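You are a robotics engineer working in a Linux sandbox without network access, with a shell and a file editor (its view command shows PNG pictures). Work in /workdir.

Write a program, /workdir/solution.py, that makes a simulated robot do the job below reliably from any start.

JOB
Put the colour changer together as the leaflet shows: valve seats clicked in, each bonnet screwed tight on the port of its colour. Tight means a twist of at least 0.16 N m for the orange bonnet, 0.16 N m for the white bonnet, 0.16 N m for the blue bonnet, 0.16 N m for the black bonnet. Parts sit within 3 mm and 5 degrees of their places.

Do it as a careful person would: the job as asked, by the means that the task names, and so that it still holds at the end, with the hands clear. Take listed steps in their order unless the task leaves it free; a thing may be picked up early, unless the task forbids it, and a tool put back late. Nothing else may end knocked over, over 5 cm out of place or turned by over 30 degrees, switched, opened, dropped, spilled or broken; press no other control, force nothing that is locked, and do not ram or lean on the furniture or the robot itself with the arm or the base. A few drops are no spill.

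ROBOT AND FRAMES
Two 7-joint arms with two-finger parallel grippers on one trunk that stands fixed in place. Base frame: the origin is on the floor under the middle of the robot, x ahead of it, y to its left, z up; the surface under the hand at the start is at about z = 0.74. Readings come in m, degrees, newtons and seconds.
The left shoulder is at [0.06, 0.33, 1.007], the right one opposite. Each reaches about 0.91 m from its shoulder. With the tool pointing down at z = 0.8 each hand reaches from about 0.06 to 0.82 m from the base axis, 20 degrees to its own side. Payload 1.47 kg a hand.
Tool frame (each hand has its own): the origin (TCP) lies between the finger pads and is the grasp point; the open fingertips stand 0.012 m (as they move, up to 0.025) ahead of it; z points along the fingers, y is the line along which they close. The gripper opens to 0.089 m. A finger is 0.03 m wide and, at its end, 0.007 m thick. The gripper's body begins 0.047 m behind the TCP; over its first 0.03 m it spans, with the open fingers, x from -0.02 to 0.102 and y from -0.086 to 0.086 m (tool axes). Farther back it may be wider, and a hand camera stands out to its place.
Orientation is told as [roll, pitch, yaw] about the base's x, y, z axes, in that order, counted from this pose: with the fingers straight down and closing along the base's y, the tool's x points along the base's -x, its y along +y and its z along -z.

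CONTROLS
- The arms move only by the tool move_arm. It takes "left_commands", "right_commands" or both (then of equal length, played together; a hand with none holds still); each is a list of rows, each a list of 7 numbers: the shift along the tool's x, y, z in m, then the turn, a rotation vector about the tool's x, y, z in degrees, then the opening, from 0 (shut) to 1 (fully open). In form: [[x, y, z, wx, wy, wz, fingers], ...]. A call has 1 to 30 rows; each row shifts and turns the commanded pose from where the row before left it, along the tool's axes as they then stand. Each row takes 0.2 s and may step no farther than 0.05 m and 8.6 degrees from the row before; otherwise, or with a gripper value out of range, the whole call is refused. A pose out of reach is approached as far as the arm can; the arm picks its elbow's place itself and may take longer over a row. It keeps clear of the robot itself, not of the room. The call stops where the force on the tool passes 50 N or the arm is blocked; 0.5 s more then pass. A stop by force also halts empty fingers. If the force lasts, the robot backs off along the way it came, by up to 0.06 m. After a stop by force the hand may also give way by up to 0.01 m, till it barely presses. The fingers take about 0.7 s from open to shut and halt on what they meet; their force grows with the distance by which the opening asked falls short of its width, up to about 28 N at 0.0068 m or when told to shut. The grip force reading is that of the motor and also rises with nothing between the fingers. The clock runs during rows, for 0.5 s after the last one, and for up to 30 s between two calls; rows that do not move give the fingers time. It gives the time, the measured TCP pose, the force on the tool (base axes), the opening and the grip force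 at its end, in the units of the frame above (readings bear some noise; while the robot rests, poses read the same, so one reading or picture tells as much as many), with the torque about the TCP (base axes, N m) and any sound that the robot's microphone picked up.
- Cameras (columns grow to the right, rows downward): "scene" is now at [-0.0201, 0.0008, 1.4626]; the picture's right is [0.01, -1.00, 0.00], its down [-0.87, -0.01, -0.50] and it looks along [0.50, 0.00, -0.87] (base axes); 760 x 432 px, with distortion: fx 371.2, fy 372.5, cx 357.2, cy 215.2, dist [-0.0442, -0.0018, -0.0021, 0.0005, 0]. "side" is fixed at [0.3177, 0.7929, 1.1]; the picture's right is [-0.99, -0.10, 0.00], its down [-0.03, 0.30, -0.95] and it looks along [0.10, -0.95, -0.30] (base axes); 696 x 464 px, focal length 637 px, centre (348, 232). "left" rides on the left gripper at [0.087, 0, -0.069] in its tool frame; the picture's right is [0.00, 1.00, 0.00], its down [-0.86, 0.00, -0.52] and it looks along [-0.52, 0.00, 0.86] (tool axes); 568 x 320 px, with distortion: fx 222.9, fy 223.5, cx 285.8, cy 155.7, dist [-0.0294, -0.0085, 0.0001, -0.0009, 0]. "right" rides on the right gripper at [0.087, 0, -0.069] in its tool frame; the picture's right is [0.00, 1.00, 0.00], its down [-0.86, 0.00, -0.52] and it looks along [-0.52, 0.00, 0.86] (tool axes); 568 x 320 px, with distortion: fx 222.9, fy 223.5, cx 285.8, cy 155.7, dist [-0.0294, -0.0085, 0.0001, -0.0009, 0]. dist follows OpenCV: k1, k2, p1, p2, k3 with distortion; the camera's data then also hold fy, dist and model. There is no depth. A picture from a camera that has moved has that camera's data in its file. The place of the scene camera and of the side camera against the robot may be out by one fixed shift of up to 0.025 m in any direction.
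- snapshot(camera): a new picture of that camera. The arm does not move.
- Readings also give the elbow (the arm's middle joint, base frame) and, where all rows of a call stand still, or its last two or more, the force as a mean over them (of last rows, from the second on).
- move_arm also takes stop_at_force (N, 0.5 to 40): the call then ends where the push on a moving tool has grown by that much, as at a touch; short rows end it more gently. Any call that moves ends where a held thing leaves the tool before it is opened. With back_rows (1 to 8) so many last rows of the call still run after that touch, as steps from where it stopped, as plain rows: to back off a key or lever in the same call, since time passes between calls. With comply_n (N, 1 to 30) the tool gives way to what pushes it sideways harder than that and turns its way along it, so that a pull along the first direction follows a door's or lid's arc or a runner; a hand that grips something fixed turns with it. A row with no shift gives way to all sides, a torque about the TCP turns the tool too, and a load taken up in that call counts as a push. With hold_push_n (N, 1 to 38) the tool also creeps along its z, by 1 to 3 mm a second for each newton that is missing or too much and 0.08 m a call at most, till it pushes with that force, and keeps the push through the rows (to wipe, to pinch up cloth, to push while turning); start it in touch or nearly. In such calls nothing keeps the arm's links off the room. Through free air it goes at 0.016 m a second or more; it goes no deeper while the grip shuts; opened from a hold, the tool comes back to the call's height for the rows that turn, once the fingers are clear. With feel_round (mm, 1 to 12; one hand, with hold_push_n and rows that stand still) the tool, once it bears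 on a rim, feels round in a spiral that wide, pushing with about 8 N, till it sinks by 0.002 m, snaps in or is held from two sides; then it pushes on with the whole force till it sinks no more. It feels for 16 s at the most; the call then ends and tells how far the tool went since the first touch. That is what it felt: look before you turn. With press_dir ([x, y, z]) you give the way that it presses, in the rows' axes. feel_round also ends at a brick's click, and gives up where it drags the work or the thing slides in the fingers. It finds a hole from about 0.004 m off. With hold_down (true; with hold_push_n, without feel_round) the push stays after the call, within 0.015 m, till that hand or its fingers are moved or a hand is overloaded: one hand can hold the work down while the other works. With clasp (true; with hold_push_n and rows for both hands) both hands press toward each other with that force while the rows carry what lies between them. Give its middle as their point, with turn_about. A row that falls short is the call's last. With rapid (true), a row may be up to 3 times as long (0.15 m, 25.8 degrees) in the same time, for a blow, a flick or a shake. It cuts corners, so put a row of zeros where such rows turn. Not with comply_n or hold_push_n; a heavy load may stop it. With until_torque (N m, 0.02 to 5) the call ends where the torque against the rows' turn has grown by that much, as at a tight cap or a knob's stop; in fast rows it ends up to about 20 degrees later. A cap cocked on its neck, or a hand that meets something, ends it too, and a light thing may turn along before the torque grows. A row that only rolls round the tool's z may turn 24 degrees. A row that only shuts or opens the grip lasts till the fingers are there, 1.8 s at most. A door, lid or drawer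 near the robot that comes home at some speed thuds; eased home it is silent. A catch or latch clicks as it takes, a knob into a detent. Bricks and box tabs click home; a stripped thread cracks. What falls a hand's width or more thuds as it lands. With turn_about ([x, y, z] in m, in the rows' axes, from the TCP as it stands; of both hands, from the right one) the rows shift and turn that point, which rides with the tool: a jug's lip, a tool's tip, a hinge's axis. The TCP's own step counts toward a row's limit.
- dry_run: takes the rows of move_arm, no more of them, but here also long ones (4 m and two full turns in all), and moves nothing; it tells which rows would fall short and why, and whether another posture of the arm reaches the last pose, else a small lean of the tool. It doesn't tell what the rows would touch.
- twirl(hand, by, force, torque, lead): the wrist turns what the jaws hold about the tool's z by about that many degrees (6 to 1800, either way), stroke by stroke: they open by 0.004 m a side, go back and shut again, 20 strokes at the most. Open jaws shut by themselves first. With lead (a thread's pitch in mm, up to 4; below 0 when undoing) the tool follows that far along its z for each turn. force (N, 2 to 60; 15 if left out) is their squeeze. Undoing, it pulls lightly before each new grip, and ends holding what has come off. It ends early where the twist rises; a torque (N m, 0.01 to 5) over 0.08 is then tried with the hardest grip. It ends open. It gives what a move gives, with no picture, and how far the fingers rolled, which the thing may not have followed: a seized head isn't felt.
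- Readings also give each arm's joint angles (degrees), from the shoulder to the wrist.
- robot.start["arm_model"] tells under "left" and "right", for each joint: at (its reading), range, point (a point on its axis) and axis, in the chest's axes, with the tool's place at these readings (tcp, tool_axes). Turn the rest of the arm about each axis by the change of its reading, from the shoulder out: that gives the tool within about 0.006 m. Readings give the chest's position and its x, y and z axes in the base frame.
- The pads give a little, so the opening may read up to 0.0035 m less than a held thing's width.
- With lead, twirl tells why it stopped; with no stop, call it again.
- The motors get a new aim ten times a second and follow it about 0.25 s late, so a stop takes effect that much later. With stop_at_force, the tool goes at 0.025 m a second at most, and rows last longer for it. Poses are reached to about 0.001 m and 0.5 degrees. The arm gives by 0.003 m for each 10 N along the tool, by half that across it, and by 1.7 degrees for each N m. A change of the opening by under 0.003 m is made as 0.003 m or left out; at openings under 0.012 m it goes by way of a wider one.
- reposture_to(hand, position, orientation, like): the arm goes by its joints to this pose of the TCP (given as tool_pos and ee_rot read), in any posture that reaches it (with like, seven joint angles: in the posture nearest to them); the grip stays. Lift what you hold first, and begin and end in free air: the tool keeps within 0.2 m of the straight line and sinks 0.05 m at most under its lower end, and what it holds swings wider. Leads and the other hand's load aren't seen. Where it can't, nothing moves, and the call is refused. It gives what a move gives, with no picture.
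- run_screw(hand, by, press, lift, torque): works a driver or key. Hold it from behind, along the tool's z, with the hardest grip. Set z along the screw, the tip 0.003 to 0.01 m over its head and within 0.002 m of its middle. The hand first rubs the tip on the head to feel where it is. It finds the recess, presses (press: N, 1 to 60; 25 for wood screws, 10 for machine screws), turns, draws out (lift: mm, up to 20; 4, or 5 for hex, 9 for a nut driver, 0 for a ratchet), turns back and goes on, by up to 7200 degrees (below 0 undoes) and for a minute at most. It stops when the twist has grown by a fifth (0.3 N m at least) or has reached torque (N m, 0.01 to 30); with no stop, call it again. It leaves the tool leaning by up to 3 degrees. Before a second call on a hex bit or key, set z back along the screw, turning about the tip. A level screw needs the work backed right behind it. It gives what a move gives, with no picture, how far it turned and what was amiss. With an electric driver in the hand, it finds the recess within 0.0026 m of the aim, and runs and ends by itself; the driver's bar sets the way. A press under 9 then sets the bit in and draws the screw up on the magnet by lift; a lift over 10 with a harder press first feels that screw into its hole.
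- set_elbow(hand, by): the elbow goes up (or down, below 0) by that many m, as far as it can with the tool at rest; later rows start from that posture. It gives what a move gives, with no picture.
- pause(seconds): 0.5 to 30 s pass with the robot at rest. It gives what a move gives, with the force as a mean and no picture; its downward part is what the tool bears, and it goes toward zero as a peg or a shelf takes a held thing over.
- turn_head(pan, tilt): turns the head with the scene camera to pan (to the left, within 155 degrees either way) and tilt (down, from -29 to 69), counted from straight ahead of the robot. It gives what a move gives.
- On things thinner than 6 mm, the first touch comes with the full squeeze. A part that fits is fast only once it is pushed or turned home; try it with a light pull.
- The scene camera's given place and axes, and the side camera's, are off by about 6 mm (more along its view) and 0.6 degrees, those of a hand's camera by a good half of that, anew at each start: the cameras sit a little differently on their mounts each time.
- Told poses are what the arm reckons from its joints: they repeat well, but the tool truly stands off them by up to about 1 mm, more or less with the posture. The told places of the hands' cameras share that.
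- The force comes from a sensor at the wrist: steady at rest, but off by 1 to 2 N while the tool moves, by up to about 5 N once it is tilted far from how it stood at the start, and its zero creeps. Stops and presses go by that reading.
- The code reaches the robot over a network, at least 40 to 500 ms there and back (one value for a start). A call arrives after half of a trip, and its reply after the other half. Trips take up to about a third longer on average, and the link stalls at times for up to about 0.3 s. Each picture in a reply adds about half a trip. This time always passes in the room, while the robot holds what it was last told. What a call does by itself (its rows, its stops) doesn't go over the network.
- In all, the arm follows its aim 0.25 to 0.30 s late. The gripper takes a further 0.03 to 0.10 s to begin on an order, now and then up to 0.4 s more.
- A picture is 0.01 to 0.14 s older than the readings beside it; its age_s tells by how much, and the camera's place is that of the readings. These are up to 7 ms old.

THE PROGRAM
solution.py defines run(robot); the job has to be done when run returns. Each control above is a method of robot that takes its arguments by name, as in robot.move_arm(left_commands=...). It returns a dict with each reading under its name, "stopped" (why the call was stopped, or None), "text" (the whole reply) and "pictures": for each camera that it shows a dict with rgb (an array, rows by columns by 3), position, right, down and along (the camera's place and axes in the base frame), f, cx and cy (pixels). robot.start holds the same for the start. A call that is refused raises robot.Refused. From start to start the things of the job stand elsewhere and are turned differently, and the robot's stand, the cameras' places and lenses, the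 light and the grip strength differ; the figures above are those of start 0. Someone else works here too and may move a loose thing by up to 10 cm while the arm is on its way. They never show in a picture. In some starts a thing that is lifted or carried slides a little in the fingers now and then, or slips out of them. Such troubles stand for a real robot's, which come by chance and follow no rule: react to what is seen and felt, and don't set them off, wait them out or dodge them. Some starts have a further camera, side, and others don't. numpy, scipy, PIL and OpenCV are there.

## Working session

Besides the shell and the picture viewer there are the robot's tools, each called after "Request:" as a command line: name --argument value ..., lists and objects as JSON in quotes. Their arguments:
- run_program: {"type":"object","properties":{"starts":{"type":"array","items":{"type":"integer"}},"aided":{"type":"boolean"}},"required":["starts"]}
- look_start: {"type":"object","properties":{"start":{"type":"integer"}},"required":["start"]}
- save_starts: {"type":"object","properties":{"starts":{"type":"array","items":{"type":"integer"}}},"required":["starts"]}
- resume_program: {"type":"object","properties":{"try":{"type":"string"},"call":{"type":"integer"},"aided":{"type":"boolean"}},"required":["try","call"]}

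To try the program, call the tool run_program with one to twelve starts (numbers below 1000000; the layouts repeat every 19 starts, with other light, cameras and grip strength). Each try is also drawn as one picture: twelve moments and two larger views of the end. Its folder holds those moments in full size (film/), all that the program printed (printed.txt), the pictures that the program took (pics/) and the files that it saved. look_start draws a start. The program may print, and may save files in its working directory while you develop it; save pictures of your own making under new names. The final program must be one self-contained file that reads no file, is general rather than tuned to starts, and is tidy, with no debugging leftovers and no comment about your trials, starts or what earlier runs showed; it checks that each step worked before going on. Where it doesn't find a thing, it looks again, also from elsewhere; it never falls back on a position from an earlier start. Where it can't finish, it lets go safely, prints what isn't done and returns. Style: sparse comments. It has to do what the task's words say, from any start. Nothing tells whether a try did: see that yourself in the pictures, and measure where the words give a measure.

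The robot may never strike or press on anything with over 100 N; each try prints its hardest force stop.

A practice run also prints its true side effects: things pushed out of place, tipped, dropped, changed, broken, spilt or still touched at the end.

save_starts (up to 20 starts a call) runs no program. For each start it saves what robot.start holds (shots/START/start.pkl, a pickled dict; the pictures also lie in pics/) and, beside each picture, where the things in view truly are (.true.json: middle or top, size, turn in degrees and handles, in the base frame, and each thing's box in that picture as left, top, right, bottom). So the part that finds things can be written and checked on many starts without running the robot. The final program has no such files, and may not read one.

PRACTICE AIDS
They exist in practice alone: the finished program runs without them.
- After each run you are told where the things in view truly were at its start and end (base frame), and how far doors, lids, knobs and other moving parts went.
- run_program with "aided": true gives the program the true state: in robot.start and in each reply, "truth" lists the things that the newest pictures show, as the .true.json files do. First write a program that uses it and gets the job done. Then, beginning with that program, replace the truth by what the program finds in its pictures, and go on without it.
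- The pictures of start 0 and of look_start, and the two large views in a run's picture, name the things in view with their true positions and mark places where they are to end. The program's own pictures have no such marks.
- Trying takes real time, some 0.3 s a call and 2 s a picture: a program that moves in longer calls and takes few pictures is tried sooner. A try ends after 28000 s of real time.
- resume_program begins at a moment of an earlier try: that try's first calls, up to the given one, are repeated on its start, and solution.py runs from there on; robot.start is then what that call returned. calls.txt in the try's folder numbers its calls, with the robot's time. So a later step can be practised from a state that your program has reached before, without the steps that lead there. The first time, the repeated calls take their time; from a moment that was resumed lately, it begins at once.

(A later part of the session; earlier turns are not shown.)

```bash
cd /workdir && cat src/30_scene.py src/40_arm.py
```

```text
# ---------------------------------------------------------------- the fixed things

@dataclass
class Fixture:
    """Something that stands level: its middle and its turn in radians."""
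    centre: np.ndarray
    yaw: float
    score: float = 0.0

    @property
    def axes(self):
        return spin(UP * self.yaw)

    def local(self, points):
        return (points - self.centre) @ self.axes

    def world(self, points):
        return np.asarray(points) @ self.axes.T + self.centre

    def nudged(self, x):
        return Fixture(self.centre + x[:3], self.yaw + x[3], self.score)

    def port(self, name):
        return self.world([0, PORTS[name], 0])


def box_corners(low, high):
    return np.array(list(itertools.product(*zip(low, high))), float)


def ring_outline(view, manifold):
    """The coloured rings round the ports, in the manifold's frame, less what the necks hide."""
    eye = manifold.local(view.place)
    rings = []
    for name, offset in PORTS.items():
        out, middle = circle(40), np.array([0, offset, 0])
        points = middle + 23 * MM * out
        lifted = points + (eye - points) * (NECK_TOP - BLOCK_TOP) / eye[2]
        ring = Outline(points, out, np.full(40, PAINT[name]), np.full(40, ANY))
        rings.append(ring.only(np.linalg.norm((lifted - middle)[:, :2], axis=1) > 16 * MM))
    return joined(rings)


def stand_outline(view=None, stand=None):
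    corners = np.array([[-45, -75, 0], [45, -75, 0], [45, 75, 0], [-45, 75, 0]]) * MM
    return joined([straight_edge(corners[i], corners[(i + 1) % 4], 24 if i % 2 else 14, WHITE) for i in range(4)])


def leaflet_outline(view=None, leaflet=None):
    """Its foot and the start of its sides; x points away from its face."""
    foot = straight_edge(np.array([0, 0.21, 0]), np.array([0, -0.21, 0]), 60, WHITE)
    rise = np.linspace(0.01, 0.1, 12)[:, None] * [np.sin(LEAFLET_LEAN), 0, np.cos(LEAFLET_LEAN)]
    sides = [Outline(rise + [0, 0.21 * s, 0], np.tile([0, s, 1e-6], (12, 1)), np.full(12, WHITE), np.full(12, ANY))
             for s in (-1, 1)]
    return joined([foot] + sides)


def scan(view, outline_of, guess, span, turns, gap):
    """The best place for a fixture within span of a guess, over some turns in degrees."""
    middle = view.pixels(guess.centre)
    count = int(span / view.pixel_size(guess.centre) / gap) + 1
    shifts = np.array(list(itertools.product(np.arange(-count, count + 1) * gap, repeat=2)))
    best = Fixture(guess.centre, guess.yaw, -1)
    for turn in turns:
        yaw = guess.yaw + np.radians(turn)
        fit = view.match(outline_of(view, guess).moved(spin(UP * yaw), guess.centre), gap, shifts)
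        if fit.max() > best.score:
            best = Fixture(view.on_level(middle + shifts[fit.argmax()], guess.centre[2]), yaw, fit.max())
    return best


def fixture_edges(view, outline_of, fixture, reach):
    outline = outline_of(view, fixture)
    return (outline.points, *view.edges(outline.moved(fixture.axes, fixture.centre), reach))


def settle(view, outline_of, fixture, reaches=(4, 2, 1.5), spread=(0.01, 0.01, 0.3 * MM, 0.05)):
    """Fits a fixture to the edges in a picture."""
    x = np.zeros(4)
    for reach in reaches:
        points, uv, normal, weight = fixture_edges(view, outline_of, fixture.nudged(x), reach)
        x = solve(lambda y: (((view.pixels(fixture.nudged(y).world(points)) - uv) * normal).sum(1), weight),
                  spread, x, 3)
    fitted = fixture.nudged(x)
    fitted.score = view.match(outline_of(view, fitted).moved(fitted.axes, fitted.centre))[0]
    return fitted


def top_view(view, colour, z, step):
    """A colour gate mapped onto a level plane over the bench, with the cells' places."""
    x, y = np.meshgrid(np.arange(0.12, 0.9, step), np.arange(-0.5, 0.55, step), indexing="ij")
    cells = np.stack([x, y, 0 * x + z], -1)
    uv = view.pixels(cells)
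    return lookup(view.gate(colour, 1.3), uv) * lookup(view.clear, uv), cells


def find_manifold(view):
    step = 2 * MM
    r = np.hypot(*np.mgrid[-13:14, -13:14]) * step
    ring, core = ((r > 15 * MM) & (r < 23 * MM)).astype(np.float32), (r < 9 * MM).astype(np.float32)
    rings = {}
    for name, hollow, weight in (("orange", 0.7, 1), ("white", 0.3, 0.4), ("blue", 0.7, 1), ("black", 0, 0.4)):
        plane, cells = top_view(view, PAINT[name], BLOCK_TOP, step)
        rings[name] = weight * cv2.filter2D(plane, -1, ring / ring.sum() - hollow * core / core.sum())
    best = Fixture(np.zeros(3), 0, -1)
    for yaw in np.radians(np.arange(-60, 60, 1.5)):
        total = sum(cv2.warpAffine(rings[name], np.array([[1, 0, -offset * np.cos(yaw) / step],
                                                          [0, 1, offset * np.sin(yaw) / step]]), plane.shape[::-1])
                    for name, offset in PORTS.items())
        if total.max() > best.score:
            best = Fixture(cells[np.unravel_index(total.argmax(), total.shape)], yaw, total.max())
    return settle(view, ring_outline, best, (2, 1.5)) if best.score > 1 else None


def calibrate(views, manifolds, known=np.zeros(6)):
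    """A hand camera's mounting error and the manifold's place, from sights of its rings."""
    spread = [3 * MM] * 3 + [0.008] * 3 + [0.03, 0.03, 0.5 * MM, 0.05]
    guess = Fixture(np.mean([m.centre for m in manifolds], 0) * [1, 1, 0] + UP * BLOCK_TOP,
                    np.mean([m.yaw for m in manifolds]))
    x = np.r_[known, np.zeros(4)]
    for reach in (2, 2, 1.5):
        sights = [fixture_edges(v, ring_outline, m, reach) for v, m in zip(views, manifolds)]

        def residuals(y):
            r = []
            for view, (points, uv, normal, _) in zip(views, sights):
                view.mount(y[:6])
                r.append(((view.pixels(guess.nudged(y[6:]).world(points)) - uv) * normal).sum(1))
            return np.concatenate(r), 0.3 * np.concatenate([s[3] for s in sights])

        x = solve(residuals, spread, x, 8)
        r, weight = residuals(x)
        manifolds = [settle(v, ring_outline, guess.nudged(x[6:]), (2,)) for v in views]
    return x[:6], guess.nudged(x[6:]), np.median(np.abs(r[weight > 0.1]))


# ---------------------------------------------------------------- the arms

FULL_OPENING = 0.089
SIDEWAYS_GIVE = 0.45 * MM       # for each newton
DOWN = np.diag([-1.0, 1.0, -1.0])


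class Setback(Exception):
    """A step did not go as planned; the work has to be looked at again."""


class GiveUp(Exception):
    """The job can't be finished."""


def fingertip(width):
    """How far the fingertips stand ahead of the TCP."""
    return np.interp(width, [0, 0.009, 0.027, 0.045, 0.054, 0.071, 0.089],
                     [0.0243, 0.025, 0.025, 0.0236, 0.022, 0.0184, 0.0122])


def finger_boxes(width):
    tip, y = fingertip(width), width / 2
    return [((-0.015, y, tip - 0.018), (0.015, y + 0.007, tip)),
            ((-0.015, y, tip - 0.052), (0.015, y + 0.013, tip - 0.016)),
            ((-0.019, y, tip - 0.085), (0.019, y + 0.04, tip - 0.055))]


@functools.lru_cache(maxsize=None)
def hand_points(width):
    """Points on the surface of the fingers, the gripper, its camera and the wrist, in the tool's frame."""
    def skin(low, high, pitch):
        grid = np.array(list(itertools.product(*(np.linspace(a, b, int(np.ceil((b - a) / pitch)) + 1)
                                                 for a, b in zip(low, high)))))
        return grid[(np.isclose(grid, low) | np.isclose(grid, high)).any(1)]

    finger = np.concatenate([skin(*box, pitch) for box, pitch in zip(finger_boxes(width), (0.009, 0.015, 0.02))])
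    wrist = [circle(10) * 0.05 + UP * z for z in np.arange(-0.3, -0.15, 0.035)]
    return np.concatenate([finger, finger * [1, -1, 1], *wrist,
                           skin((-0.037, -0.055, -0.15), (0.037, 0.055, -0.078), 0.028),
                           skin((-0.02, -0.022, -0.092), (0.102, 0.022, -0.047), 0.016)])


@dataclass
class Pose:
    place: np.ndarray
    axes: np.ndarray

    def shifted(self, shift):
        return Pose(self.place + shift, self.axes)

    def raised(self, height):
        return self.shifted(UP * height)

    def at_least(self, z):
        return self.raised(max(0.0, z - self.place[2]))

    def world(self, points):
        return points @ self.axes.T + self.place

    def split(self):
        """The axes as a lean from straight down (a rotation vector) after a yaw in degrees."""
        lean = np.cross(-UP, self.axes[:, 2])
        lean = unit(lean) * np.arctan2(np.linalg.norm(lean), -self.axes[2, 2])
        upright = spin(-lean) @ self.axes @ DOWN
        return lean, np.degrees(np.arctan2(upright[1, 0], upright[0, 0]))


def pointing_down(yaw, lean=np.zeros(3)):
    return spin(lean) @ spin(UP * np.radians(yaw)) @ DOWN


def rows_along(start, poses, opening, step=0.04):
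    rows = []
    for pose in poses:
        turn = Rotation.from_matrix(start.axes.T @ pose.axes).as_rotvec()
        shift = pose.place - start.place
        count = int(max(1, np.ceil(np.linalg.norm(shift) / step), np.ceil(np.degrees(np.linalg.norm(turn)) / 8.3)))
        for i in range(count):
            axes = start.axes @ spin(turn * i / count)
            rows.append([*(shift @ axes / count), *np.degrees(turn / count), opening / FULL_OPENING])
        start = pose
    return np.array(rows).tolist()


class Arm:
    def __init__(self, robot, side):
        self.robot, self.side = robot, side
        self.outward = 1 if side == "left" else -1
        model, chest = robot.start["arm_model"][side], np.array(robot.start["chest position"])
        axes = np.array(robot.start["chest axes"], float)
        self.zero, self.limits = np.array(model["at"]), np.array(model["range"])
        self.pivots, self.hinges = np.array(model["point"]) @ axes + chest, unit(np.array(model["axis"]) @ axes)
        self.tool = Pose(np.array(model["tcp"]) @ axes + chest,
                         Rotation.from_matrix((np.array(model["tool_axes"]) @ axes).T).as_matrix())
        self.opening = FULL_OPENING
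        self.mount_error = self.manifold = None
        self.height_error = 0.0
        self.barred = []        # poses that it failed to reach
        self.held = self.lost = None
        self.clicks = []
        self.read(robot.start)

    def read(self, reply):
        self.pose = Pose(reply[self.side + "_tool_pos"] - UP * self.height_error,
                         Rotation.from_euler("xyz", reply[self.side + "_ee_rot"], degrees=True).as_matrix() @ DOWN)
        self.width = reply[self.side + "_gripper_width"]
        self.joints = np.array(reply[self.side + "_joint angles"], float)
        self.force = np.array(reply[self.side + "_ft_force"], float)
        self.twist = reply[self.side + "_wrist_torque"][2]
        self.clicks += re.findall("snap|pop", str(reply.get("heard")))
        return reply

    def forward(self, joints):
        """The tool's pose, and each joint's point and axis."""
        axes, shift, pivots, hinges = np.eye(3), np.zeros(3), np.empty((7, 3)), np.empty((7, 3))
        for i, angle in enumerate(np.radians(joints - self.zero)):
            pivots[i], hinges[i] = axes @ self.pivots[i] + shift, axes @ self.hinges[i]
            axes = axes @ spin(self.hinges[i] * angle)
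            shift = pivots[i] - axes @ self.pivots[i]
        return Pose(axes @ self.tool.place + shift, axes @ self.tool.axes), pivots, hinges

    def distance(self, point):
        return np.linalg.norm((point - self.pivots[0])[:2])

    def bearing(self, point):
        return np.degrees(np.arctan2(*(point - self.pivots[0])[1::-1]))

    def off_other_arm(self, points):
        return np.linalg.norm((points - self.pivots[0] * [1, -1, 1])[:, :2], axis=1).min()

    def roll(self, pose):
        """The wrist's roll, from 0 to 360 between its end stops."""
        return (pose.split()[1] - self.bearing(pose.place)) % 360

    def posture(self, pose, margin=12):
        """Joint angles with the elbow up for a pose, or None where it lies too near a limit."""
        sense = self.hinges[0, 2]
        joints = np.array([sense * self.bearing(pose.place), 0, 0, 120, 0, 60, sense * (180 - self.roll(pose))])
        for _ in range(40):
            now, pivots, hinges = self.forward(joints)
            error = np.r_[pose.place - now.place, 0.3 * cv2.Rodrigues(pose.axes @ now.axes.T)[0][:, 0]]
            if np.linalg.norm(error) < 0.2 * MM:
                inside = (joints > self.limits[:, 0] + margin) & (joints < self.limits[:, 1] - margin)
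                clear = pivots[4, 2] > TABLE + 0.085 and pivots[4, 0] > 0.14 and self.off_other_arm(pivots[3:]) > 0.16
                return joints if inside.all() and joints[3] > 15 + margin and clear else None
            J = np.vstack([np.cross(hinges, now.place - pivots).T, 0.3 * hinges.T])
            J[:, 2] = 0
            change = np.degrees(J.T @ np.linalg.solve(J @ J.T + 1e-5 * np.eye(6), error))
            joints = joints + change / max(1, np.abs(change).max() / 20)
        return None

    def has_failed_at(self, pose):
        return any(np.linalg.norm((pose.place - p.place)[:2]) < 0.03 and angle_between(pose.axes, p.axes) < 25
                   for p in self.barred)

    def glide(self, start, end):
        """Poses on the straight line between two, rolling the way that the wrist's stops allow."""
        leans, rolls = np.array([start.split()[0], end.split()[0]]), np.array([self.roll(start), self.roll(end)])
        count = int(max(np.linalg.norm(end.place - start.place) / 0.04, abs(rolls[1] - rolls[0]) / 7.5,
                        np.degrees(np.linalg.norm(leans[1] - leans[0])) / 7.5)) + 1
        poses = []
        for t in np.arange(1, count + 1) / count:
            mix = np.array([1 - t, t])
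            place = mix @ [start.place, end.place]
            poses.append(Pose(place, pointing_down(mix @ rolls + self.bearing(place), mix @ leans)))
        return poses

    def send(self, rows, **options):
        for i in range(0, len(rows), 30):
            reply = self.read(self.robot.move_arm(**{self.side + "_commands": rows[i:i + 30]}, **options))
            if reply["stopped"]:
                break
        self.check_held(reply)
        return reply

    def check_held(self, reply):
        if self.held and (self.width < self.held.width - 6 * MM or "left the tool" in (reply["stopped"] or "")):
            self.lost, self.held = self.held.part(self.pose), None
            raise Setback(f"the {self.lost.kind.name} slipped out of the {self.side} hand")

    def raise_elbow(self):
        """Rows let the elbow drift aside, toward the joints' stops."""
        if abs(self.joints[2]) > 20:
            self.check_held(self.read(self.robot.set_elbow(hand=self.side, by=0.3)))

    def can_follow(self, poses):
        rows = rows_along(self.pose, poses, self.opening)
        if len(rows) > 30:
            rows = []
            start = self.pose
            for pose in poses[(len(poses) - 1) % (len(poses) // 30 + 1)::len(poses) // 30 + 1]:
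                turn = Rotation.from_matrix(start.axes.T @ pose.axes).as_rotvec(degrees=True)
                rows.append([*((pose.place - start.place) @ start.axes), *turn, self.opening / FULL_OPENING])
                start = pose
        return f"{self.side} hand would fall short" not in self.robot.dry_run(
            **{self.side + "_commands": np.array(rows).tolist()})

    def follow(self, poses, step=0.04):
        reply = self.send(rows_along(self.pose, poses, self.opening, step))
        if (reply["stopped"] or np.linalg.norm(self.pose.place - poses[-1].place) > 8 * MM
                or angle_between(self.pose.axes, poses[-1].axes) > 4):
            raise Setback(f"the {self.side} hand did not get there: {reply['stopped'] or 'out of reach'}")

    def settle_at(self, pose, within=0.4 * MM):
        for _ in range(3):
            if np.linalg.norm(self.pose.place - pose.place) < within and angle_between(self.pose.axes, pose.axes) < 0.5:
                break
            self.follow([pose], 0.02)

    def swing_to(self, pose, joints):
        reply = self.read(self.robot.reposture_to(
            hand=self.side, position=pose.raised(self.height_error).place.tolist(), like=joints.tolist(),
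            orientation=Rotation.from_matrix(pose.axes @ DOWN).as_euler("xyz", degrees=True).tolist()))
        self.check_held(reply)

    def lower(self, goal, force, gently=0.0):
        """Goes down to a pose, the last stretch gently, and tells whether a touch stopped it."""
        self.settle_at(goal.at_least(self.pose.place[2]))
        near = goal.raised(min(gently, max(0.0, self.pose.place[2] - goal.place[2])))
        rows = rows_along(self.pose, [near], self.opening, 0.005) + rows_along(near, [goal], self.opening, 0.0015)
        return bool(self.send(rows, stop_at_force=force)["stopped"])

    def lift(self, height, step=0.03):
        self.send(rows_along(self.pose, [self.pose.raised(height)], self.opening, step))

    def still(self, count):
        return [[0, 0, 0, 0, 0, 0, self.opening / FULL_OPENING]] * count

    def press(self, force, rows, **options):
        return self.send(rows, hold_push_n=force, press_dir=(-self.pose.axes[2]).tolist(), **options)

    def bear_down(self, force):
        """Presses harder by steps till something clicks, and offsets the sideways push that comes with it."""
        start, unloaded, heard = self.pose.place, self.force, len(self.clicks)
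        offset, push = np.zeros(3), 0.0

        def step(to, wanted):
            rows = [[*((wanted - offset) @ self.pose.axes / 4), 0, 0, 0, 0]] * 4
            if self.press(to, rows + self.still(3))["stopped"]:
                raise Setback(f"the {self.side} hand was stopped while pressing")
            return to, wanted

        while push < force and len(self.clicks) == heard:
            needed = (offset + start - self.pose.place + SIDEWAYS_GIVE * (self.force - unloaded)) * [1, 1, 0]
            more = min(push + 6, force)
            push, offset = step(more, needed * more / max(push, 1))
        while push > 3:
            less = max(push - 12, 2)
            push, offset = step(less, offset * less / push)

    def set_fingers(self, opening):
        self.opening, self.held = min(opening, FULL_OPENING), None
        self.send(self.still(1))
```

```bash
cd /workdir && cat src/50_world.py
```

```text
# ---------------------------------------------------------------- what is where

MANIFOLD_BOXES = (((-0.041, -0.146, -0.048), (0.041, 0.146, -0.039)), ((-0.025, -0.125, -0.048), (0.025, 0.125, 0)),
                  ((0, -0.1, -0.048), (0.04, 0.1, -0.018)))
FITTING_BOX = (0.025, -0.008, -0.034), (0.042, 0.008, -0.018)
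STAND_BOX = (-0.045, -0.075, -0.01), (0.045, 0.075, 0)
SLEEVES, PEGS = (np.array([[x, y, 0] for y in (-0.05, 0, 0.05)]) for x in (0.024, -0.024))
STAND_POSTS = np.concatenate([SLEEVES, PEGS])
GOOD_MATCH = 0.3


def box_distance(points, low, high):
    out = np.maximum(np.subtract(low, points), points - high)
    return np.linalg.norm(np.maximum(out, 0), axis=1) + np.minimum(out.max(1), 0)


def cylinder_distance(points, centre, axis, radius, half):
    offset = points - centre
    along = offset @ axis
    out, beyond = np.sqrt(np.maximum((offset ** 2).sum(1) - along ** 2, 0)) - radius, np.abs(along) - half
    return np.hypot(np.maximum(out, 0), np.maximum(beyond, 0)) + np.minimum(np.maximum(out, beyond), 0)


def part_points(part, grow=0.0):
    rims = [circle(12) * (r * MM + grow) + UP * (z * MM + np.sign(z) * grow)
            for low, high, r, _, _ in part.kind.tubes for z in (low, high)]
    return np.concatenate(rims) @ frame(part.axis, heading(0)).T + part.centre


class World:
    def __init__(self):
        self.manifold = self.leaflet = self.stand = None
        self.loose = []
        self.fitted = {port: [] for port in PORTS}
        self.bench_edge = self.bare_cells = None
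        self.last_seen = {}
        self.phantoms = []      # (kind, place) of sightings that a closer look disproved
        self.misses = []        # (kind, place) where the fingers shut on nothing

    def home(self, kind, port):
        return Part(kind, self.manifold.port(port) * [1, 1, 0] + UP * (TABLE + kind.home * MM), UP)

    def shift(self, by):
        for thing in filter(None, [self.manifold, self.leaflet, self.stand, *self.loose]):
            thing.centre = thing.centre + by
        self.bench_edge, self.bare_cells = self.bench_edge + by[:2], self.bare_cells + by

    def fitted_parts(self):
        return [self.home(kind, port) for port, kinds in self.fitted.items() for kind in kinds]

    def missing(self, kind):
        return kind.count - sum(kind in kinds for kinds in self.fitted.values())

    def unfound(self, kind):
        return self.missing(kind) - sum(part.kind is kind for part in self.loose)

    def leaflet_distance(self, points):
        x, y, z = self.leaflet.local(points).T
        return np.max([z * np.sin(LEAFLET_LEAN) - x * np.cos(LEAFLET_LEAN), np.abs(y) - 0.21, z - 0.265, x - 0.2], 0)

    def room(self, points, skip=None):
        """Each point's distance from everything on the bench but one part."""
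        return self.distance(points, [part for part in self.loose if part is not skip])

    def distance(self, points, parts):
        """Each point's distance from the manifold, the leaflet, the stand, the robot and some parts."""
        room = self.leaflet_distance(points) - 8 * MM
        robot_side = np.maximum(points[:, 0] - 0.18, points[:, 2] - TABLE - 0.06)
        room = np.minimum(room, robot_side + 0.02 * (points[:, 0] > 0.18))
        low = points[:, 2] < TABLE + 0.14
        p = points[low]
        if not len(p):
            return room
        near = [box_distance(self.manifold.local(p), *box) for box in MANIFOLD_BOXES]
        cylinders = [(self.manifold.port(port), UP, 13.5 * MM, NECK_TOP - BLOCK_TOP) for port in PORTS]
        cylinders += [(q.centre, q.axis, q.kind.radius + MM, q.kind.half) for q in parts + self.fitted_parts()]
        if self.stand:
            near.append(box_distance(self.stand.local(p), *STAND_BOX))
            cylinders += [(post, UP, 6 * MM, 24 * MM) for post in self.stand.world(SLEEVES)]
            cylinders += [(post, UP, 3.5 * MM, 10 * MM) for post in self.stand.world(PEGS)]
        first, last = p.min(0) - 0.08, p.max(0) + 0.08
        near += [cylinder_distance(p, *c) for c in cylinders if (c[0] > first).all() and (c[0] < last).all()]
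        room[low] = np.minimum(room[low], np.min(near, 0))
        return room

    def floors(self, point):
        """The heights of the level surfaces that may carry a part seen at a point."""
        surfaces = [(self.manifold, *box) for box in MANIFOLD_BOXES[:2]] + [(self.stand, *STAND_BOX)] * bool(self.stand)
        floors = [TABLE]
        for fixture, low, high in surfaces:
            inside = (np.array(high[:2]) - np.abs(fixture.local(point)[:2])).min()
            if inside > -0.012:
                floors = floors * int(inside < 0.015) + [fixture.centre[2] + high[2]]
        return floors

    def on_bench(self, points):
        normals = unit(np.roll(self.bench_edge, -1, 0) - self.bench_edge) @ [[0, 1], [-1, 0]]
        return ((points[..., None, :2] - self.bench_edge) * normals).sum(-1).min(-1)

    def paint_manifold(self, view, mask):
        for box in MANIFOLD_BOXES:
            view.cover(mask, self.manifold.world(box_corners(*box)), 1)

    def paint_backdrop(self, view):
        self.paint_manifold(view, view.backdrop)
        view.cover(view.backdrop, self.manifold.world(box_corners(*MANIFOLD_BOXES[1]) * [1, 1, 0]), 2)

    def paint_ports(self, view, mask):
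        for port in PORTS:
            neck = self.manifold.port(port) + 13.5 * MM * circle(12)
            view.cover(mask, np.concatenate([neck, neck + UP * (NECK_TOP - BLOCK_TOP)]), 1)
            view.cover(mask, self.manifold.world(box_corners(*FITTING_BOX) + [0, PORTS[port], 0]), 1)
        for part in self.fitted_parts():
            view.cover(mask, part_points(part, 1.5 * MM), 1)

    def work_area(self, view):
        """The pixels in which a loose part may show."""
        rows, columns = np.mgrid[:view.height:4, :view.width:4]
        ground = view.on_level(np.stack([columns, rows], -1) + 1.5, TABLE + 0.015).reshape(-1, 3)
        beside = self.manifold.local(ground)
        inside = ((self.on_bench(ground) > -0.012) & (self.leaflet_distance(ground) > 0.008)
                  & (np.abs(beside[:, 1]) < 0.48) & (beside[:, 0] < 0.12))
        area = cv2.resize(inside.reshape(rows.shape).astype(np.float32), None, fx=4, fy=4,
                          interpolation=cv2.INTER_NEAREST)
        return area[:view.height, :view.width] * view.clear

    def on_posts(self, view, kind):
        """Needles in the stand's sleeves, or springs on its pegs."""
        posts, rise, hidden = (SLEEVES, 22 * MM, 23 * MM) if kind is NEEDLE else (PEGS, 10 * MM, -1 * MM)
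        found = []
        for post in self.stand.world(posts):
            if lookup(view.clear, view.pixels(post[None] + UP * rise))[0]:
                part = refine(Part(kind, post + UP * rise, UP, sunk_to=STAND_TOP + hidden), [view])
                found += [part] * int(np.linalg.norm((part.centre - post)[:2]) < 6 * MM)
        return found

    def detect(self, view, wanted, least, close=True):
        """Up to so many parts of each kind that a picture shows besides the known ones, the surest first."""
        taken = np.zeros_like(view.clear)
        self.paint_ports(view, taken)
        if not close:
            self.paint_manifold(view, taken)
        for part in self.loose:
            view.cover(taken, part_points(part), 1)
        allowed = self.work_area(view) * (1 - taken)
        candidates = []
        for kind, count in wanted.items():
            for uv in seeds(view, kind, allowed, count + 4):
                floors = {floor for z in (TABLE, BLOCK_TOP) for floor in self.floors(view.on_level(uv, z + 0.012))
                          if (floor > TABLE + 0.03) == (z > TABLE)} or {TABLE}
                candidates += search(view, kind, uv, [pose for floor in floors for pose in rests(kind, floor)])[:1]
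            if self.stand and kind in (NEEDLE, SPRING):
                candidates += self.on_posts(view, kind)
        found = []
        for part in sorted(candidates, key=lambda p: -p.merit - 6 * p.kind.half):
            body = np.zeros_like(taken)
            view.cover(body, part_points(part), 1)
            if (part.score > least - 0.1 * (part.sunk_to > 0) and (body * taken).sum() < 0.45 * body.sum()
                    and self.may_be_at(part) and not view.on_stripe(part)
                    and all(k is not part.kind or np.linalg.norm(p - part.centre) > 0.012 for k, p in self.phantoms)
                    and sum(p.kind is part.kind for p in found) < wanted[part.kind]):
                taken = np.maximum(taken, body)
                found.append(part)
        return found

    def may_be_at(self, part, skip=None):
        twins = [p for p in self.loose if p.kind is part.kind and p is not skip and not p.doubtful]
        return bool(part.sunk_to) or (
            self.on_bench(part.centre) > -0.005 and self.distance(part.centre[None], twins)[0] > -2 * MM
            and part_points(part)[:, 2].min() > min(self.floors(part.centre)) - 2 * MM)

    def hidden(self, part, eye):
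        sight = part.centre + np.outer(np.arange(0.02, 0.12, 0.005), unit(eye - part.centre))
        return self.room(sight, part).min() < 2 * MM

    def track(self, view, part, span=0.013):
        """A known part's place in a close picture, or None where it doesn't show there."""
        turns = (0,) if abs(part.axis[2]) > 0.95 else (0, 0.25, -0.25)
        found = search(view, part.kind, view.pixels(part.centre),
                       [(part.centre[2], spin(UP * turn) @ part.axis) for turn in turns], span, part.sunk_to, 1)
        if found and found[0].score > (0.13 if part.kind is SPRING else 0.2) and self.may_be_at(found[0], part):
            return found[0]
        return None

    def identify(self, views, guess):
        """The pose that explains several close pictures best, for a part near a guess; None if none does."""
        kind = guess.kind
        poses = [pose for floor in self.floors(guess.centre) for pose in rests(kind, floor)]
        options = [p for view in views for p in search(view, kind, view.pixels(guess.centre), poses, 0.013, best=4)]
        options += [Part(kind, p.centre, -p.axis) for p in options if abs(p.axis[2]) < 0.3 and kind is not SPRING]
        if self.stand and kind in (NEEDLE, SPRING):
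            options += [p for p in self.on_posts(views[0], kind) if np.linalg.norm(p.centre - guess.centre) < 0.02]
        options = [refine(p, views) for p in options]
        options = sorted((p for p in options if self.may_be_at(p, guess)), key=lambda p: -p.merit)
        if not options:
            return None
        best = options[0]
        askew = max((refine(p, views, free=1) for p in options[:4]), key=lambda p: p.score * self.may_be_at(p, guess))
        if askew.score > 1.2 * best.score and self.may_be_at(askew, guess):
            best = askew
        if kind in BONNETS.values() and abs(best.axis[2]) < 0.3 and end_shade(best, views) < -0.1:
            best = refine(Part(kind, best.centre, -best.axis), views)
        return best if best.score > 0.22 else None

    def doubt(self, part):
        if not part.doubtful and not part.sunk_to:
            part.doubtful, self.last_seen[part.kind] = True, part.centre

    def forget(self, part, phantom=False):
        self.loose = [p for p in self.loose if p is not part]
        self.phantoms += [(part.kind, part.centre)] * phantom
        if not part.doubtful:
            self.last_seen[part.kind] = part.centre

    def update(self, view, target):
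        """Follows the stand and the target's neighbours in a close picture, and drops those that are gone."""
        if self.stand:
            stand = settle(view, stand_outline, self.stand, (6, 3, 2))
            if stand.score > GOOD_MATCH and lookup(view.clear, view.pixels(stand.world(STAND_POSTS))).sum() > 3:
                self.stand = stand
        for part in list(self.loose):
            if (part is not target and np.linalg.norm(part.centre - view.place) < 0.3
                    and lookup(view.clear, view.pixels(part_points(part, 4 * MM))).min() > 0.5):
                if lookup(view.gate(BENCH, 1.3), view.pixels(part_points(part, -3 * MM))).mean() > 0.75:
                    self.forget(part)
                elif np.linalg.norm(part.centre - target.centre) < 0.1 and not self.hidden(part, view.place):
                    seen = self.track(view, part)
                    if seen and seen.score > GOOD_MATCH:
                        part.centre, part.axis = seen.centre, seen.axis
                    elif not seen or seen.score < 0.24:
                        self.doubt(part)

    def find_leaflet(self, view):
        guess = Fixture(self.manifold.world([0.1, 0, TABLE - BLOCK_TOP]), self.manifold.yaw)
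        view.clear, clear = view.clear.copy(), view.clear
        hidden = np.zeros_like(clear)
        self.paint_manifold(view, hidden)
        self.paint_ports(view, hidden)
        view.clear *= 1 - hidden
        leaflet = settle(view, leaflet_outline, scan(view, leaflet_outline, guess, 0.14, np.arange(-30, 31, 2), 2.6))
        view.clear = clear
        self.leaflet = leaflet

    def find_stand(self, view):
        step = 4 * MM
        pale, cells = top_view(view, WHITE, STAND_TOP, step)
        flat = cells.reshape(-1, 3)
        usable = ((self.on_bench(flat) > 0) & (self.leaflet.local(flat)[:, 0] < -0.01)
                  & (box_distance(self.manifold.local(flat) * [1, 1, 0], (-0.04, -0.14, -1), (0.1, 0.14, 1)) > 0))
        patch = cv2.blur(pale * usable.reshape(pale.shape), (19, 19))
        guess = Fixture(cells[np.unravel_index(patch.argmax(), patch.shape)], 0.0)
        stand = settle(view, stand_outline, scan(view, stand_outline, guess, 0.06, np.arange(-90, 90, 4), 2.6))
        if stand.score < 0.2:
            return
        if self.stand:
            stand.yaw += np.pi * round((self.stand.yaw - stand.yaw) / np.pi)
            for part in self.loose:
                if part.sunk_to:
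                    part.centre = stand.world(self.stand.local(part.centre))
            self.stand = stand
        else:
            fits = []
            for self.stand in (stand, stand.nudged(np.array([0, 0, 0, np.pi]))):
                fits.append((sum(p.score for p in self.on_posts(view, NEEDLE)), self.stand))
            self.stand = max(fits, key=lambda fit: fit[0])[1]

    def find_bench(self, view):
        step = 4 * MM
        bench, cells = top_view(view, BENCH, TABLE, step)
        bench = cv2.morphologyEx((cv2.blur(bench, (3, 3)) > 0.5).astype(np.uint8), cv2.MORPH_OPEN, np.ones((3, 3)))
        count, labels, stats, _ = cv2.connectedComponentsWithStats(cv2.dilate(bench, np.ones((7, 7))))
        bench *= labels == 1 + stats[1:, cv2.CC_STAT_AREA].argmax()
        hull = cv2.convexHull(cells[bench > 0][:, :2].astype(np.float32))
        self.bench_edge = cv2.approxPolyDP(hull, 3 * MM, True)[:, 0].astype(float)
        return bench, cells

    def take_survey(self, view):
        """Everything on the bench, from a picture of the whole of it."""
        if self.leaflet is None:
            self.find_leaflet(view)
        bench, cells = self.find_bench(view)
        self.find_stand(view)
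        for part in list(self.loose):
            if lookup(view.gate(BENCH, 1.3), view.pixels(part_points(part, -3 * MM))).mean() > 0.85:
                self.forget(part)
        self.loose += self.detect(view, {kind: self.unfound(kind) for kind in KINDS if self.unfound(kind) > 0},
                                  0.22, close=False)
        known = np.zeros_like(view.clear)
        for part in self.loose:
            view.cover(known, part_points(part, 8 * MM), 1)
        bare = ((bench > 0) | (lookup(known, view.pixels(cells)) > 0.5)).astype(np.uint8)
        bare = cv2.morphologyEx(bare, cv2.MORPH_CLOSE, np.ones((6, 6)))
        space = cv2.distanceTransform(np.pad(bare, 1), cv2.DIST_L2, 5)[1:-1, 1:-1] * 4 * MM
        self.bare_cells = cells[::3, ::3][space[::3, ::3] > 0.035]
```

```bash
cd /workdir && cat src/60_plan.py
```

```text
# ---------------------------------------------------------------- grips and plans

@dataclass(eq=False)
class Grip:
    """Where a held part sits in the tool's frame."""
    kind: Kind
    centre: np.ndarray
    axis: np.ndarray
    width: float
    slant: float        # degrees between the part's axis and the way back along the fingers
    cost: float = 0.0
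    rough: bool = False  # the part will turn as the fingers shut

    @property
    def lengthwise(self):
        return abs(self.axis[1]) > 0.9

    def part(self, pose):
        return Part(self.kind, pose.world(self.centre), pose.axes @ self.axis)

    def pose(self, part, closing):
        """The tool's pose on a part, with the fingers closing as nearly as can be along a way."""
        if self.lengthwise:
            axes = frame(part.axis, UP) @ frame(self.axis, -UP).T
        else:
            axes = frame(part.axis, closing) @ frame(self.axis, heading(90)).T
        return Pose(part.centre - axes @ self.centre, axes)

    def poses(self, part):
        """All poses on a part in which the fingers point downward or level."""
        if part.kind is SPRING and part.axis[2] < -0.5:
            part = Part(SPRING, part.centre, -part.axis)
        if abs(part.axis[2]) > 0.9:
            ways = [] if self.lengthwise else [heading(a) for a in range(0, 360, 15)]
        else:
            ways = [np.cross(UP, part.axis) * s for s in ((1,) if self.lengthwise else (1, -1))]
        parts = [part] + [Part(SPRING, part.centre, -part.axis)] * (part.kind is SPRING and len(ways) == 2)
        poses = [self.pose(p, way) for p in parts for way in ways]
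        return [pose for pose in poses if pose.axes[2, 2] < -0.25 + 0.3 * (part.tilt < 10)]


@functools.lru_cache(maxsize=None)
def grips(kind):
    width, (low, high) = 2 * kind.radius, kind.hold
    tip, radius = fingertip(width), kind.radius / MM
    found = [Grip(kind, np.array([0, 0, tip + (high - kind.bite) * MM]), -UP, width, 0)]
    for slant in (20, 35, 45, -45, 55, -55, -70, 70, 80, 90, -90, 110, -110, 135, -135, 160, -160):
        axis = heading(0, slant - 90)
        side = heading(0, slant) * np.sign(slant)
        corners = np.array([[x, 0, tip / MM] for x in (-15, 15)])
        for beyond, lowest in itertools.product({radius - 2.5, min(radius - 2.5, 6), min(radius - 2.5, 10)},
                                                np.arange(high - 8, -kind.half / MM - 14, -4)):
            centre = side * ((corners @ side).max() - beyond) + axis * ((corners @ axis).min() - lowest)
            line = centre + np.outer(np.arange(low + 0.25, high, 0.5), axis)
            contact = 0.5 * ((np.abs(line[:, 0]) < 14) & (line[:, 2] < tip / MM - 1.5)
                             & (line[:, 2] > tip / MM - 32)).sum()
            if contact >= 6.5:
                found.append(Grip(kind, centre * MM, axis, width, slant,
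                                  0.3 + 0.1 * (min(18, high - low) - min(contact, 18)) + 0.05 * (radius - beyond)))
    length = 2 * kind.half
    for side, shift in itertools.product((1, -1), (0, 0.009, -0.009)):
        found.append(Grip(kind, np.array([shift, 0, fingertip(length) - min(kind.radius - 2.5 * MM, 7 * MM)]),
                          heading(90) * side, length, 90, 2 + 50 * abs(shift)))
    return found


@dataclass
class Move:
    """A part's way from where it rests to a port or to another place on the bench."""
    part: Part
    arm: Arm
    grip: Grip
    opening: float
    take: Pose
    put: Pose
    short: float        # how far over its final place the part is let go
    into_port: bool
    cost: float


MOUTHS = {SEAT: 60, NEEDLE: 72, SPRING: 90, STRAINER: 60}
LEAST_DEPTH = {SEAT: 5, NEEDLE: 12, SPRING: 6, STRAINER: 8}


def entry_height(kind):
    """How far over its home a part's lower end meets what it goes into or over."""
    return (MOUTHS.get(kind, 60) - kind.home) * MM + kind.half


def release_height(kind):
    """How far over its home a part is deep enough in to be let go."""
    return entry_height(kind) - LEAST_DEPTH.get(kind, 5) * MM


class Planner:
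    def __init__(self, world, arms):
        self.world, self.arms = world, arms

    def room(self, pose, opening, skip=None, lifts=(0, 0.012, 0.03, 0.06)):
        """The hand's least distance from things on its way down to a pose; below 0 where it can't go."""
        if skip and any(np.linalg.norm(pose.place - p.place) < 0.01
                        and np.abs(np.diag(pose.axes.T @ p.axes)).min() > 0.96 for p in skip.bumped):
            return -1.0
        points = pose.world(hand_points(round(opening, 3)))
        over = points[:, 2] - TABLE - np.where(np.linalg.norm(points - pose.place, axis=1) > 0.045, 6 * MM, 1.5 * MM)
        if over.min() < 0:
            return over.min()
        return self.world.room(np.concatenate([points + UP * lift for lift in lifts]), skip).min() - 1 * MM

    def strain(self, arm, pose, lift=0.07):
        """How awkward a pose is for an arm; None where it can't take it and rise from it."""
        if arm.distance(pose.place - 0.25 * pose.axes[:, 2]) > 0.74 or arm.has_failed_at(pose):
            return None
        low, high = arm.posture(pose), arm.posture(pose.raised(lift), 6)
        if low is None or high is None:
            return None
        pivots = arm.forward(low)[1]
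        forearm = np.concatenate([np.linspace(pivots[3], pivots[4], 6), pivots[5:]])
        if self.world.room(forearm).min() < 0.06:
            return None
        near_limit = np.minimum(low - arm.limits[:, 0], arm.limits[:, 1] - low)
        return float(ramp(near_limit, 35, 10).sum() + 2 * ramp(low[3], 65, 30) + ramp(np.abs(low[5]), 30, 5)
                     + 3 * ramp(arm.off_other_arm(forearm), 0.26, 0.16))

    def takes(self, part, slants):
        """The clear ways to take a part, the roomiest first."""
        found = []
        for grip in grips(part.kind):
            for pose in grip.poses(part) if slants(grip) else ():
                for gap in (5.5 * MM, 3 * MM):
                    room = self.room(pose, grip.width + 2 * gap, part)
                    if room > 0:
                        cost = grip.cost + 2 * ramp(room, 12 * MM, 0) + 1.5 * (gap < 4 * MM)
                        found.append((cost, grip, grip.width + 2 * gap, pose))
                    if room > 3 * MM or room < -4 * MM:
                        break
        return sorted(found, key=lambda f: f[0])

    def port_poses(self, grip, port, skip):
        """The clear poses that bring a held part home or well into its port, with their costs."""
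        kind, found = grip.kind, []
        home = self.world.home(kind, port)
        for pose in grip.poses(home):
            for short in np.linspace(0, release_height(kind), 3 if kind in MOUTHS else 1):
                room = self.room(pose.raised(short), grip.width + 6 * MM, skip, (0, 0.02, 0.05))
                if room > 0:
                    found.append((ramp(room, 8 * MM, 0) + 150 * short, pose.raised(short), short))
                    break
        return found

    def spots(self, part, port, arms, count=7):
        """Free places on the bench that these arms reach, the handiest first."""
        cells = self.world.bare_cells
        room = self.world.room(cells + UP * 0.006, part)
        cost = (3 * np.linalg.norm(cells - part.centre, axis=1) + 2 * ramp(room, 0.07, 0.025)
                + 2 * np.linalg.norm(cells - self.world.manifold.port(port), axis=1)
                + 2 * ramp(self.world.on_bench(cells), 0.11, 0.04)
                + 2 * ramp(self.world.leaflet_distance(cells), 0.15, 0.05))
        usable = room > part.kind.radius + 0.008
        for arm in arms:
            reach = np.linalg.norm((cells - arm.pivots[0])[:, :2], axis=1)
            usable &= (reach > 0.27) & (reach < 0.66)
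            cost += 2 * ramp(reach, 0.58, 0.68)
        chosen = []
        for cell in cells[usable][np.argsort(cost[usable])]:
            if all(np.linalg.norm(cell - other) > 0.05 for other in chosen):
                chosen.append(cell)
                if len(chosen) == count:
                    break
        return chosen

    def fitters(self, kind, port):
        """The arms that can work on a port from above."""
        home = self.world.home(kind, port)
        return [arm for arm in self.arms if any(
            self.strain(arm, pose, 0.05) is not None for pose in grips(kind)[0].poses(home)[::6])]

    def best_move(self, part, takes, puts_for, into_port, tries=40):
        """Pairs a way to take a part with a way to put it; puts_for gives (cost, pose, short) for a grip."""
        best, puts_for = None, functools.lru_cache(maxsize=None)(puts_for)
        strains = {}
        for cost, grip, opening, take in takes:
            if best and (cost > best.cost or tries <= 0):
                break
            for arm in self.arms if puts_for(grip) else ():
                strain = self.strain(arm, take)
                if strain is None:
                    continue
                tries -= 1
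                first = (cost + strain + 0.4 * (arm.mount_error is None) + 0.8 * (arm.pose.place[2] > 1.0)
                         + 0.002 * abs(arm.roll(take) - arm.roll(arm.pose)))
                puts = [(extra + 0.005 * abs(arm.roll(put) - arm.roll(take)), put, short)
                        for extra, put, short in puts_for(grip)]
                for extra, put, short in sorted(puts, key=lambda p: p[0]):
                    if best and first + extra > best.cost:
                        break
                    if (arm, id(put)) not in strains:
                        strains[arm, id(put)] = self.strain(arm, put, 0.05)
                    if strains[arm, id(put)] is not None:
                        total = first + extra + strains[arm, id(put)]
                        if not best or total < best.cost:
                            best = Move(part, arm, grip, opening, take, put, short, into_port, total)
        return best

    def into_port(self, part, port):
        def allowed(grip):
            if part.kind in MOUTHS:
                return not grip.lengthwise and -50 < grip.slant <= 90 and (grip.slant == 0) == (part.tilt < 25)
            return grip.slant == 0
        return self.best_move(part, self.takes(part, allowed), lambda g: self.port_poses(g, port, part), True)

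    def bench_poses(self, grip, rest, skip, drop):
        """The clear poses that set a held part down as rest, from up to drop above it."""
        found = []
        if self.world.room(part_points(rest), skip).min() > 8 * MM:
            for pose in grip.poses(rest):
                lowest = pose.world(hand_points(round(grip.width, 3)))[:, 2].min()
                over = max(0.0, TABLE + 7 * MM - lowest) * (drop > 0)
                room = self.room(pose.raised(over), grip.width + 8 * MM, skip, (0, 0.03)) if over <= drop else -1
                if room > 3 * MM:
                    found.append((2 * ramp(room, 20 * MM, 0) + 100 * over, pose.raised(over), over))
        return found

    def stand_up(self, part, port):
        if part.kind is NEEDLE or part.tilt > 125:
            return None
        takes = self.takes(part, lambda g: not g.lengthwise and (
            g.slant == 0 if part.tilt < 25 else 30 < abs(g.slant) <= 70))
        for spot in self.spots(part, port, self.fitters(part.kind, port)[:1] if takes else ()) if takes else ():
            rest = Part(part.kind, spot + UP * part.kind.half, UP)
            if np.linalg.norm(rest.centre - part.centre) > 0.04 or part.tilt > 25:
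                move = self.best_move(part, takes, lambda g: self.bench_poses(g, rest, part, 0), False, 12)
                if move:
                    return move
        return None

    def lay_down(self, part, port):
        """Lays a part where the next move can be made from."""
        takes = self.takes(part, lambda g: abs(g.slant) >= 45)[:60]
        loose = self.world.loose
        height, slope = part.kind.lying[0]
        for spot in self.spots(part, port, self.fitters(part.kind, port)[:1], 4) if takes else ():
            for direction in (180, 135, 225, 90, 270, 0):
                rest = Part(part.kind, spot + UP * height * MM, heading(direction, slope))
                move = self.best_move(part, takes, lambda g: self.bench_poses(g, rest, part, 0.025), False, 12)
                if move:
                    self.world.loose = [p for p in loose if p is not part] + [rest]
                    onward = self.into_port(rest, port) or self.stand_up(rest, port)
                    self.world.loose = loose
                    if onward:
                        return move
        return None

    def make_room(self, part, port):
        """Moves the nearest neighbour of a part that can't be taken."""
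        for other in sorted(self.world.loose, key=lambda p: np.linalg.norm(p.centre - part.centre))[1:4]:
            if np.linalg.norm(other.centre - part.centre) < 0.08 and not other.sunk_to:
                move = self.stand_up(other, port) or self.lay_down(other, port)
                if move:
                    return move
        return None

    def rough_takes(self, part, gap):
        """Clear ways to take a part however it lies between the fingers."""
        found, kind = [], part.kind
        middle = part.at(np.clip(0, kind.hold[0] + 4, kind.hold[1] - 4))
        leans = [0 * UP] + [heading(a) * lean for lean in (0.3, 0.6) for a in range(0, 360, 45)]
        for lean, yaw in itertools.product(leans, range(0, 360, 15)):
            axes = pointing_down(yaw, lean)
            across = abs(part.axis @ axes[:, 1])
            width = 2 * np.abs((part_points(part) - middle) @ axes[:, 1]).max()
            opening = min(width + 2 * gap, FULL_OPENING)
            for depth, shift in itertools.product((0.5, -0.4) if across > 0.95 else (0.5,), (0, 8, -8, 12, -12)):
                centre = np.array([shift * MM, 0, fingertip(width) - depth * kind.radius])
                pose = Pose(middle - axes @ centre, axes)
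                room = self.room(pose, opening, part)
                if room > 0:
                    cost = (2 * ramp(room, 12 * MM, 0) + np.linalg.norm(lean) + 0.08 * abs(shift) + 2 * (depth < 0)
                            + 6 * across * (1 - across))
                    grip = Grip(kind, (part.centre - pose.place) @ axes, part.axis @ axes, width, 0, cost, True)
                    found.append((cost, grip, opening, pose))
                    break
        return sorted(found, key=lambda f: f[0])

    def fetch(self, part, port, gap=4 * MM):
        """Brings a part out of a tight place into the open."""
        takes = self.rough_takes(part, gap)
        taken_at = {grip: pose for _, grip, _, pose in takes}
        height = part.centre[2] - part_points(part)[:, 2].min()

        def puts(grip, spot):
            poses = (Pose(spot + UP * height - axes @ grip.centre, axes)
                     for axes in (spin(UP * np.radians(turn)) @ taken_at[grip].axes for turn in range(0, 360, 45)))
            return [(0, pose.raised(2 * MM), 2 * MM) for pose in poses
                    if self.room(pose.raised(2 * MM), grip.width + 8 * MM, part, (0, 0.03)) > 3 * MM]

        for spot in self.spots(part, port, self.fitters(part.kind, port)[:1]) if takes else ():
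            move = self.best_move(part, takes, functools.partial(puts, spot=spot), False, 12)
            if move and np.linalg.norm(spot - part.centre) > 0.04:
                return move
        return None

    def plan(self, part, port):
        if part.kind is SPRING and part.centre[2] > BLOCK_TOP:
            return self.fetch(part, port, 6 * MM)
        return self.into_port(part, port) or self.stand_up(part, port) or self.lay_down(part, port)
```

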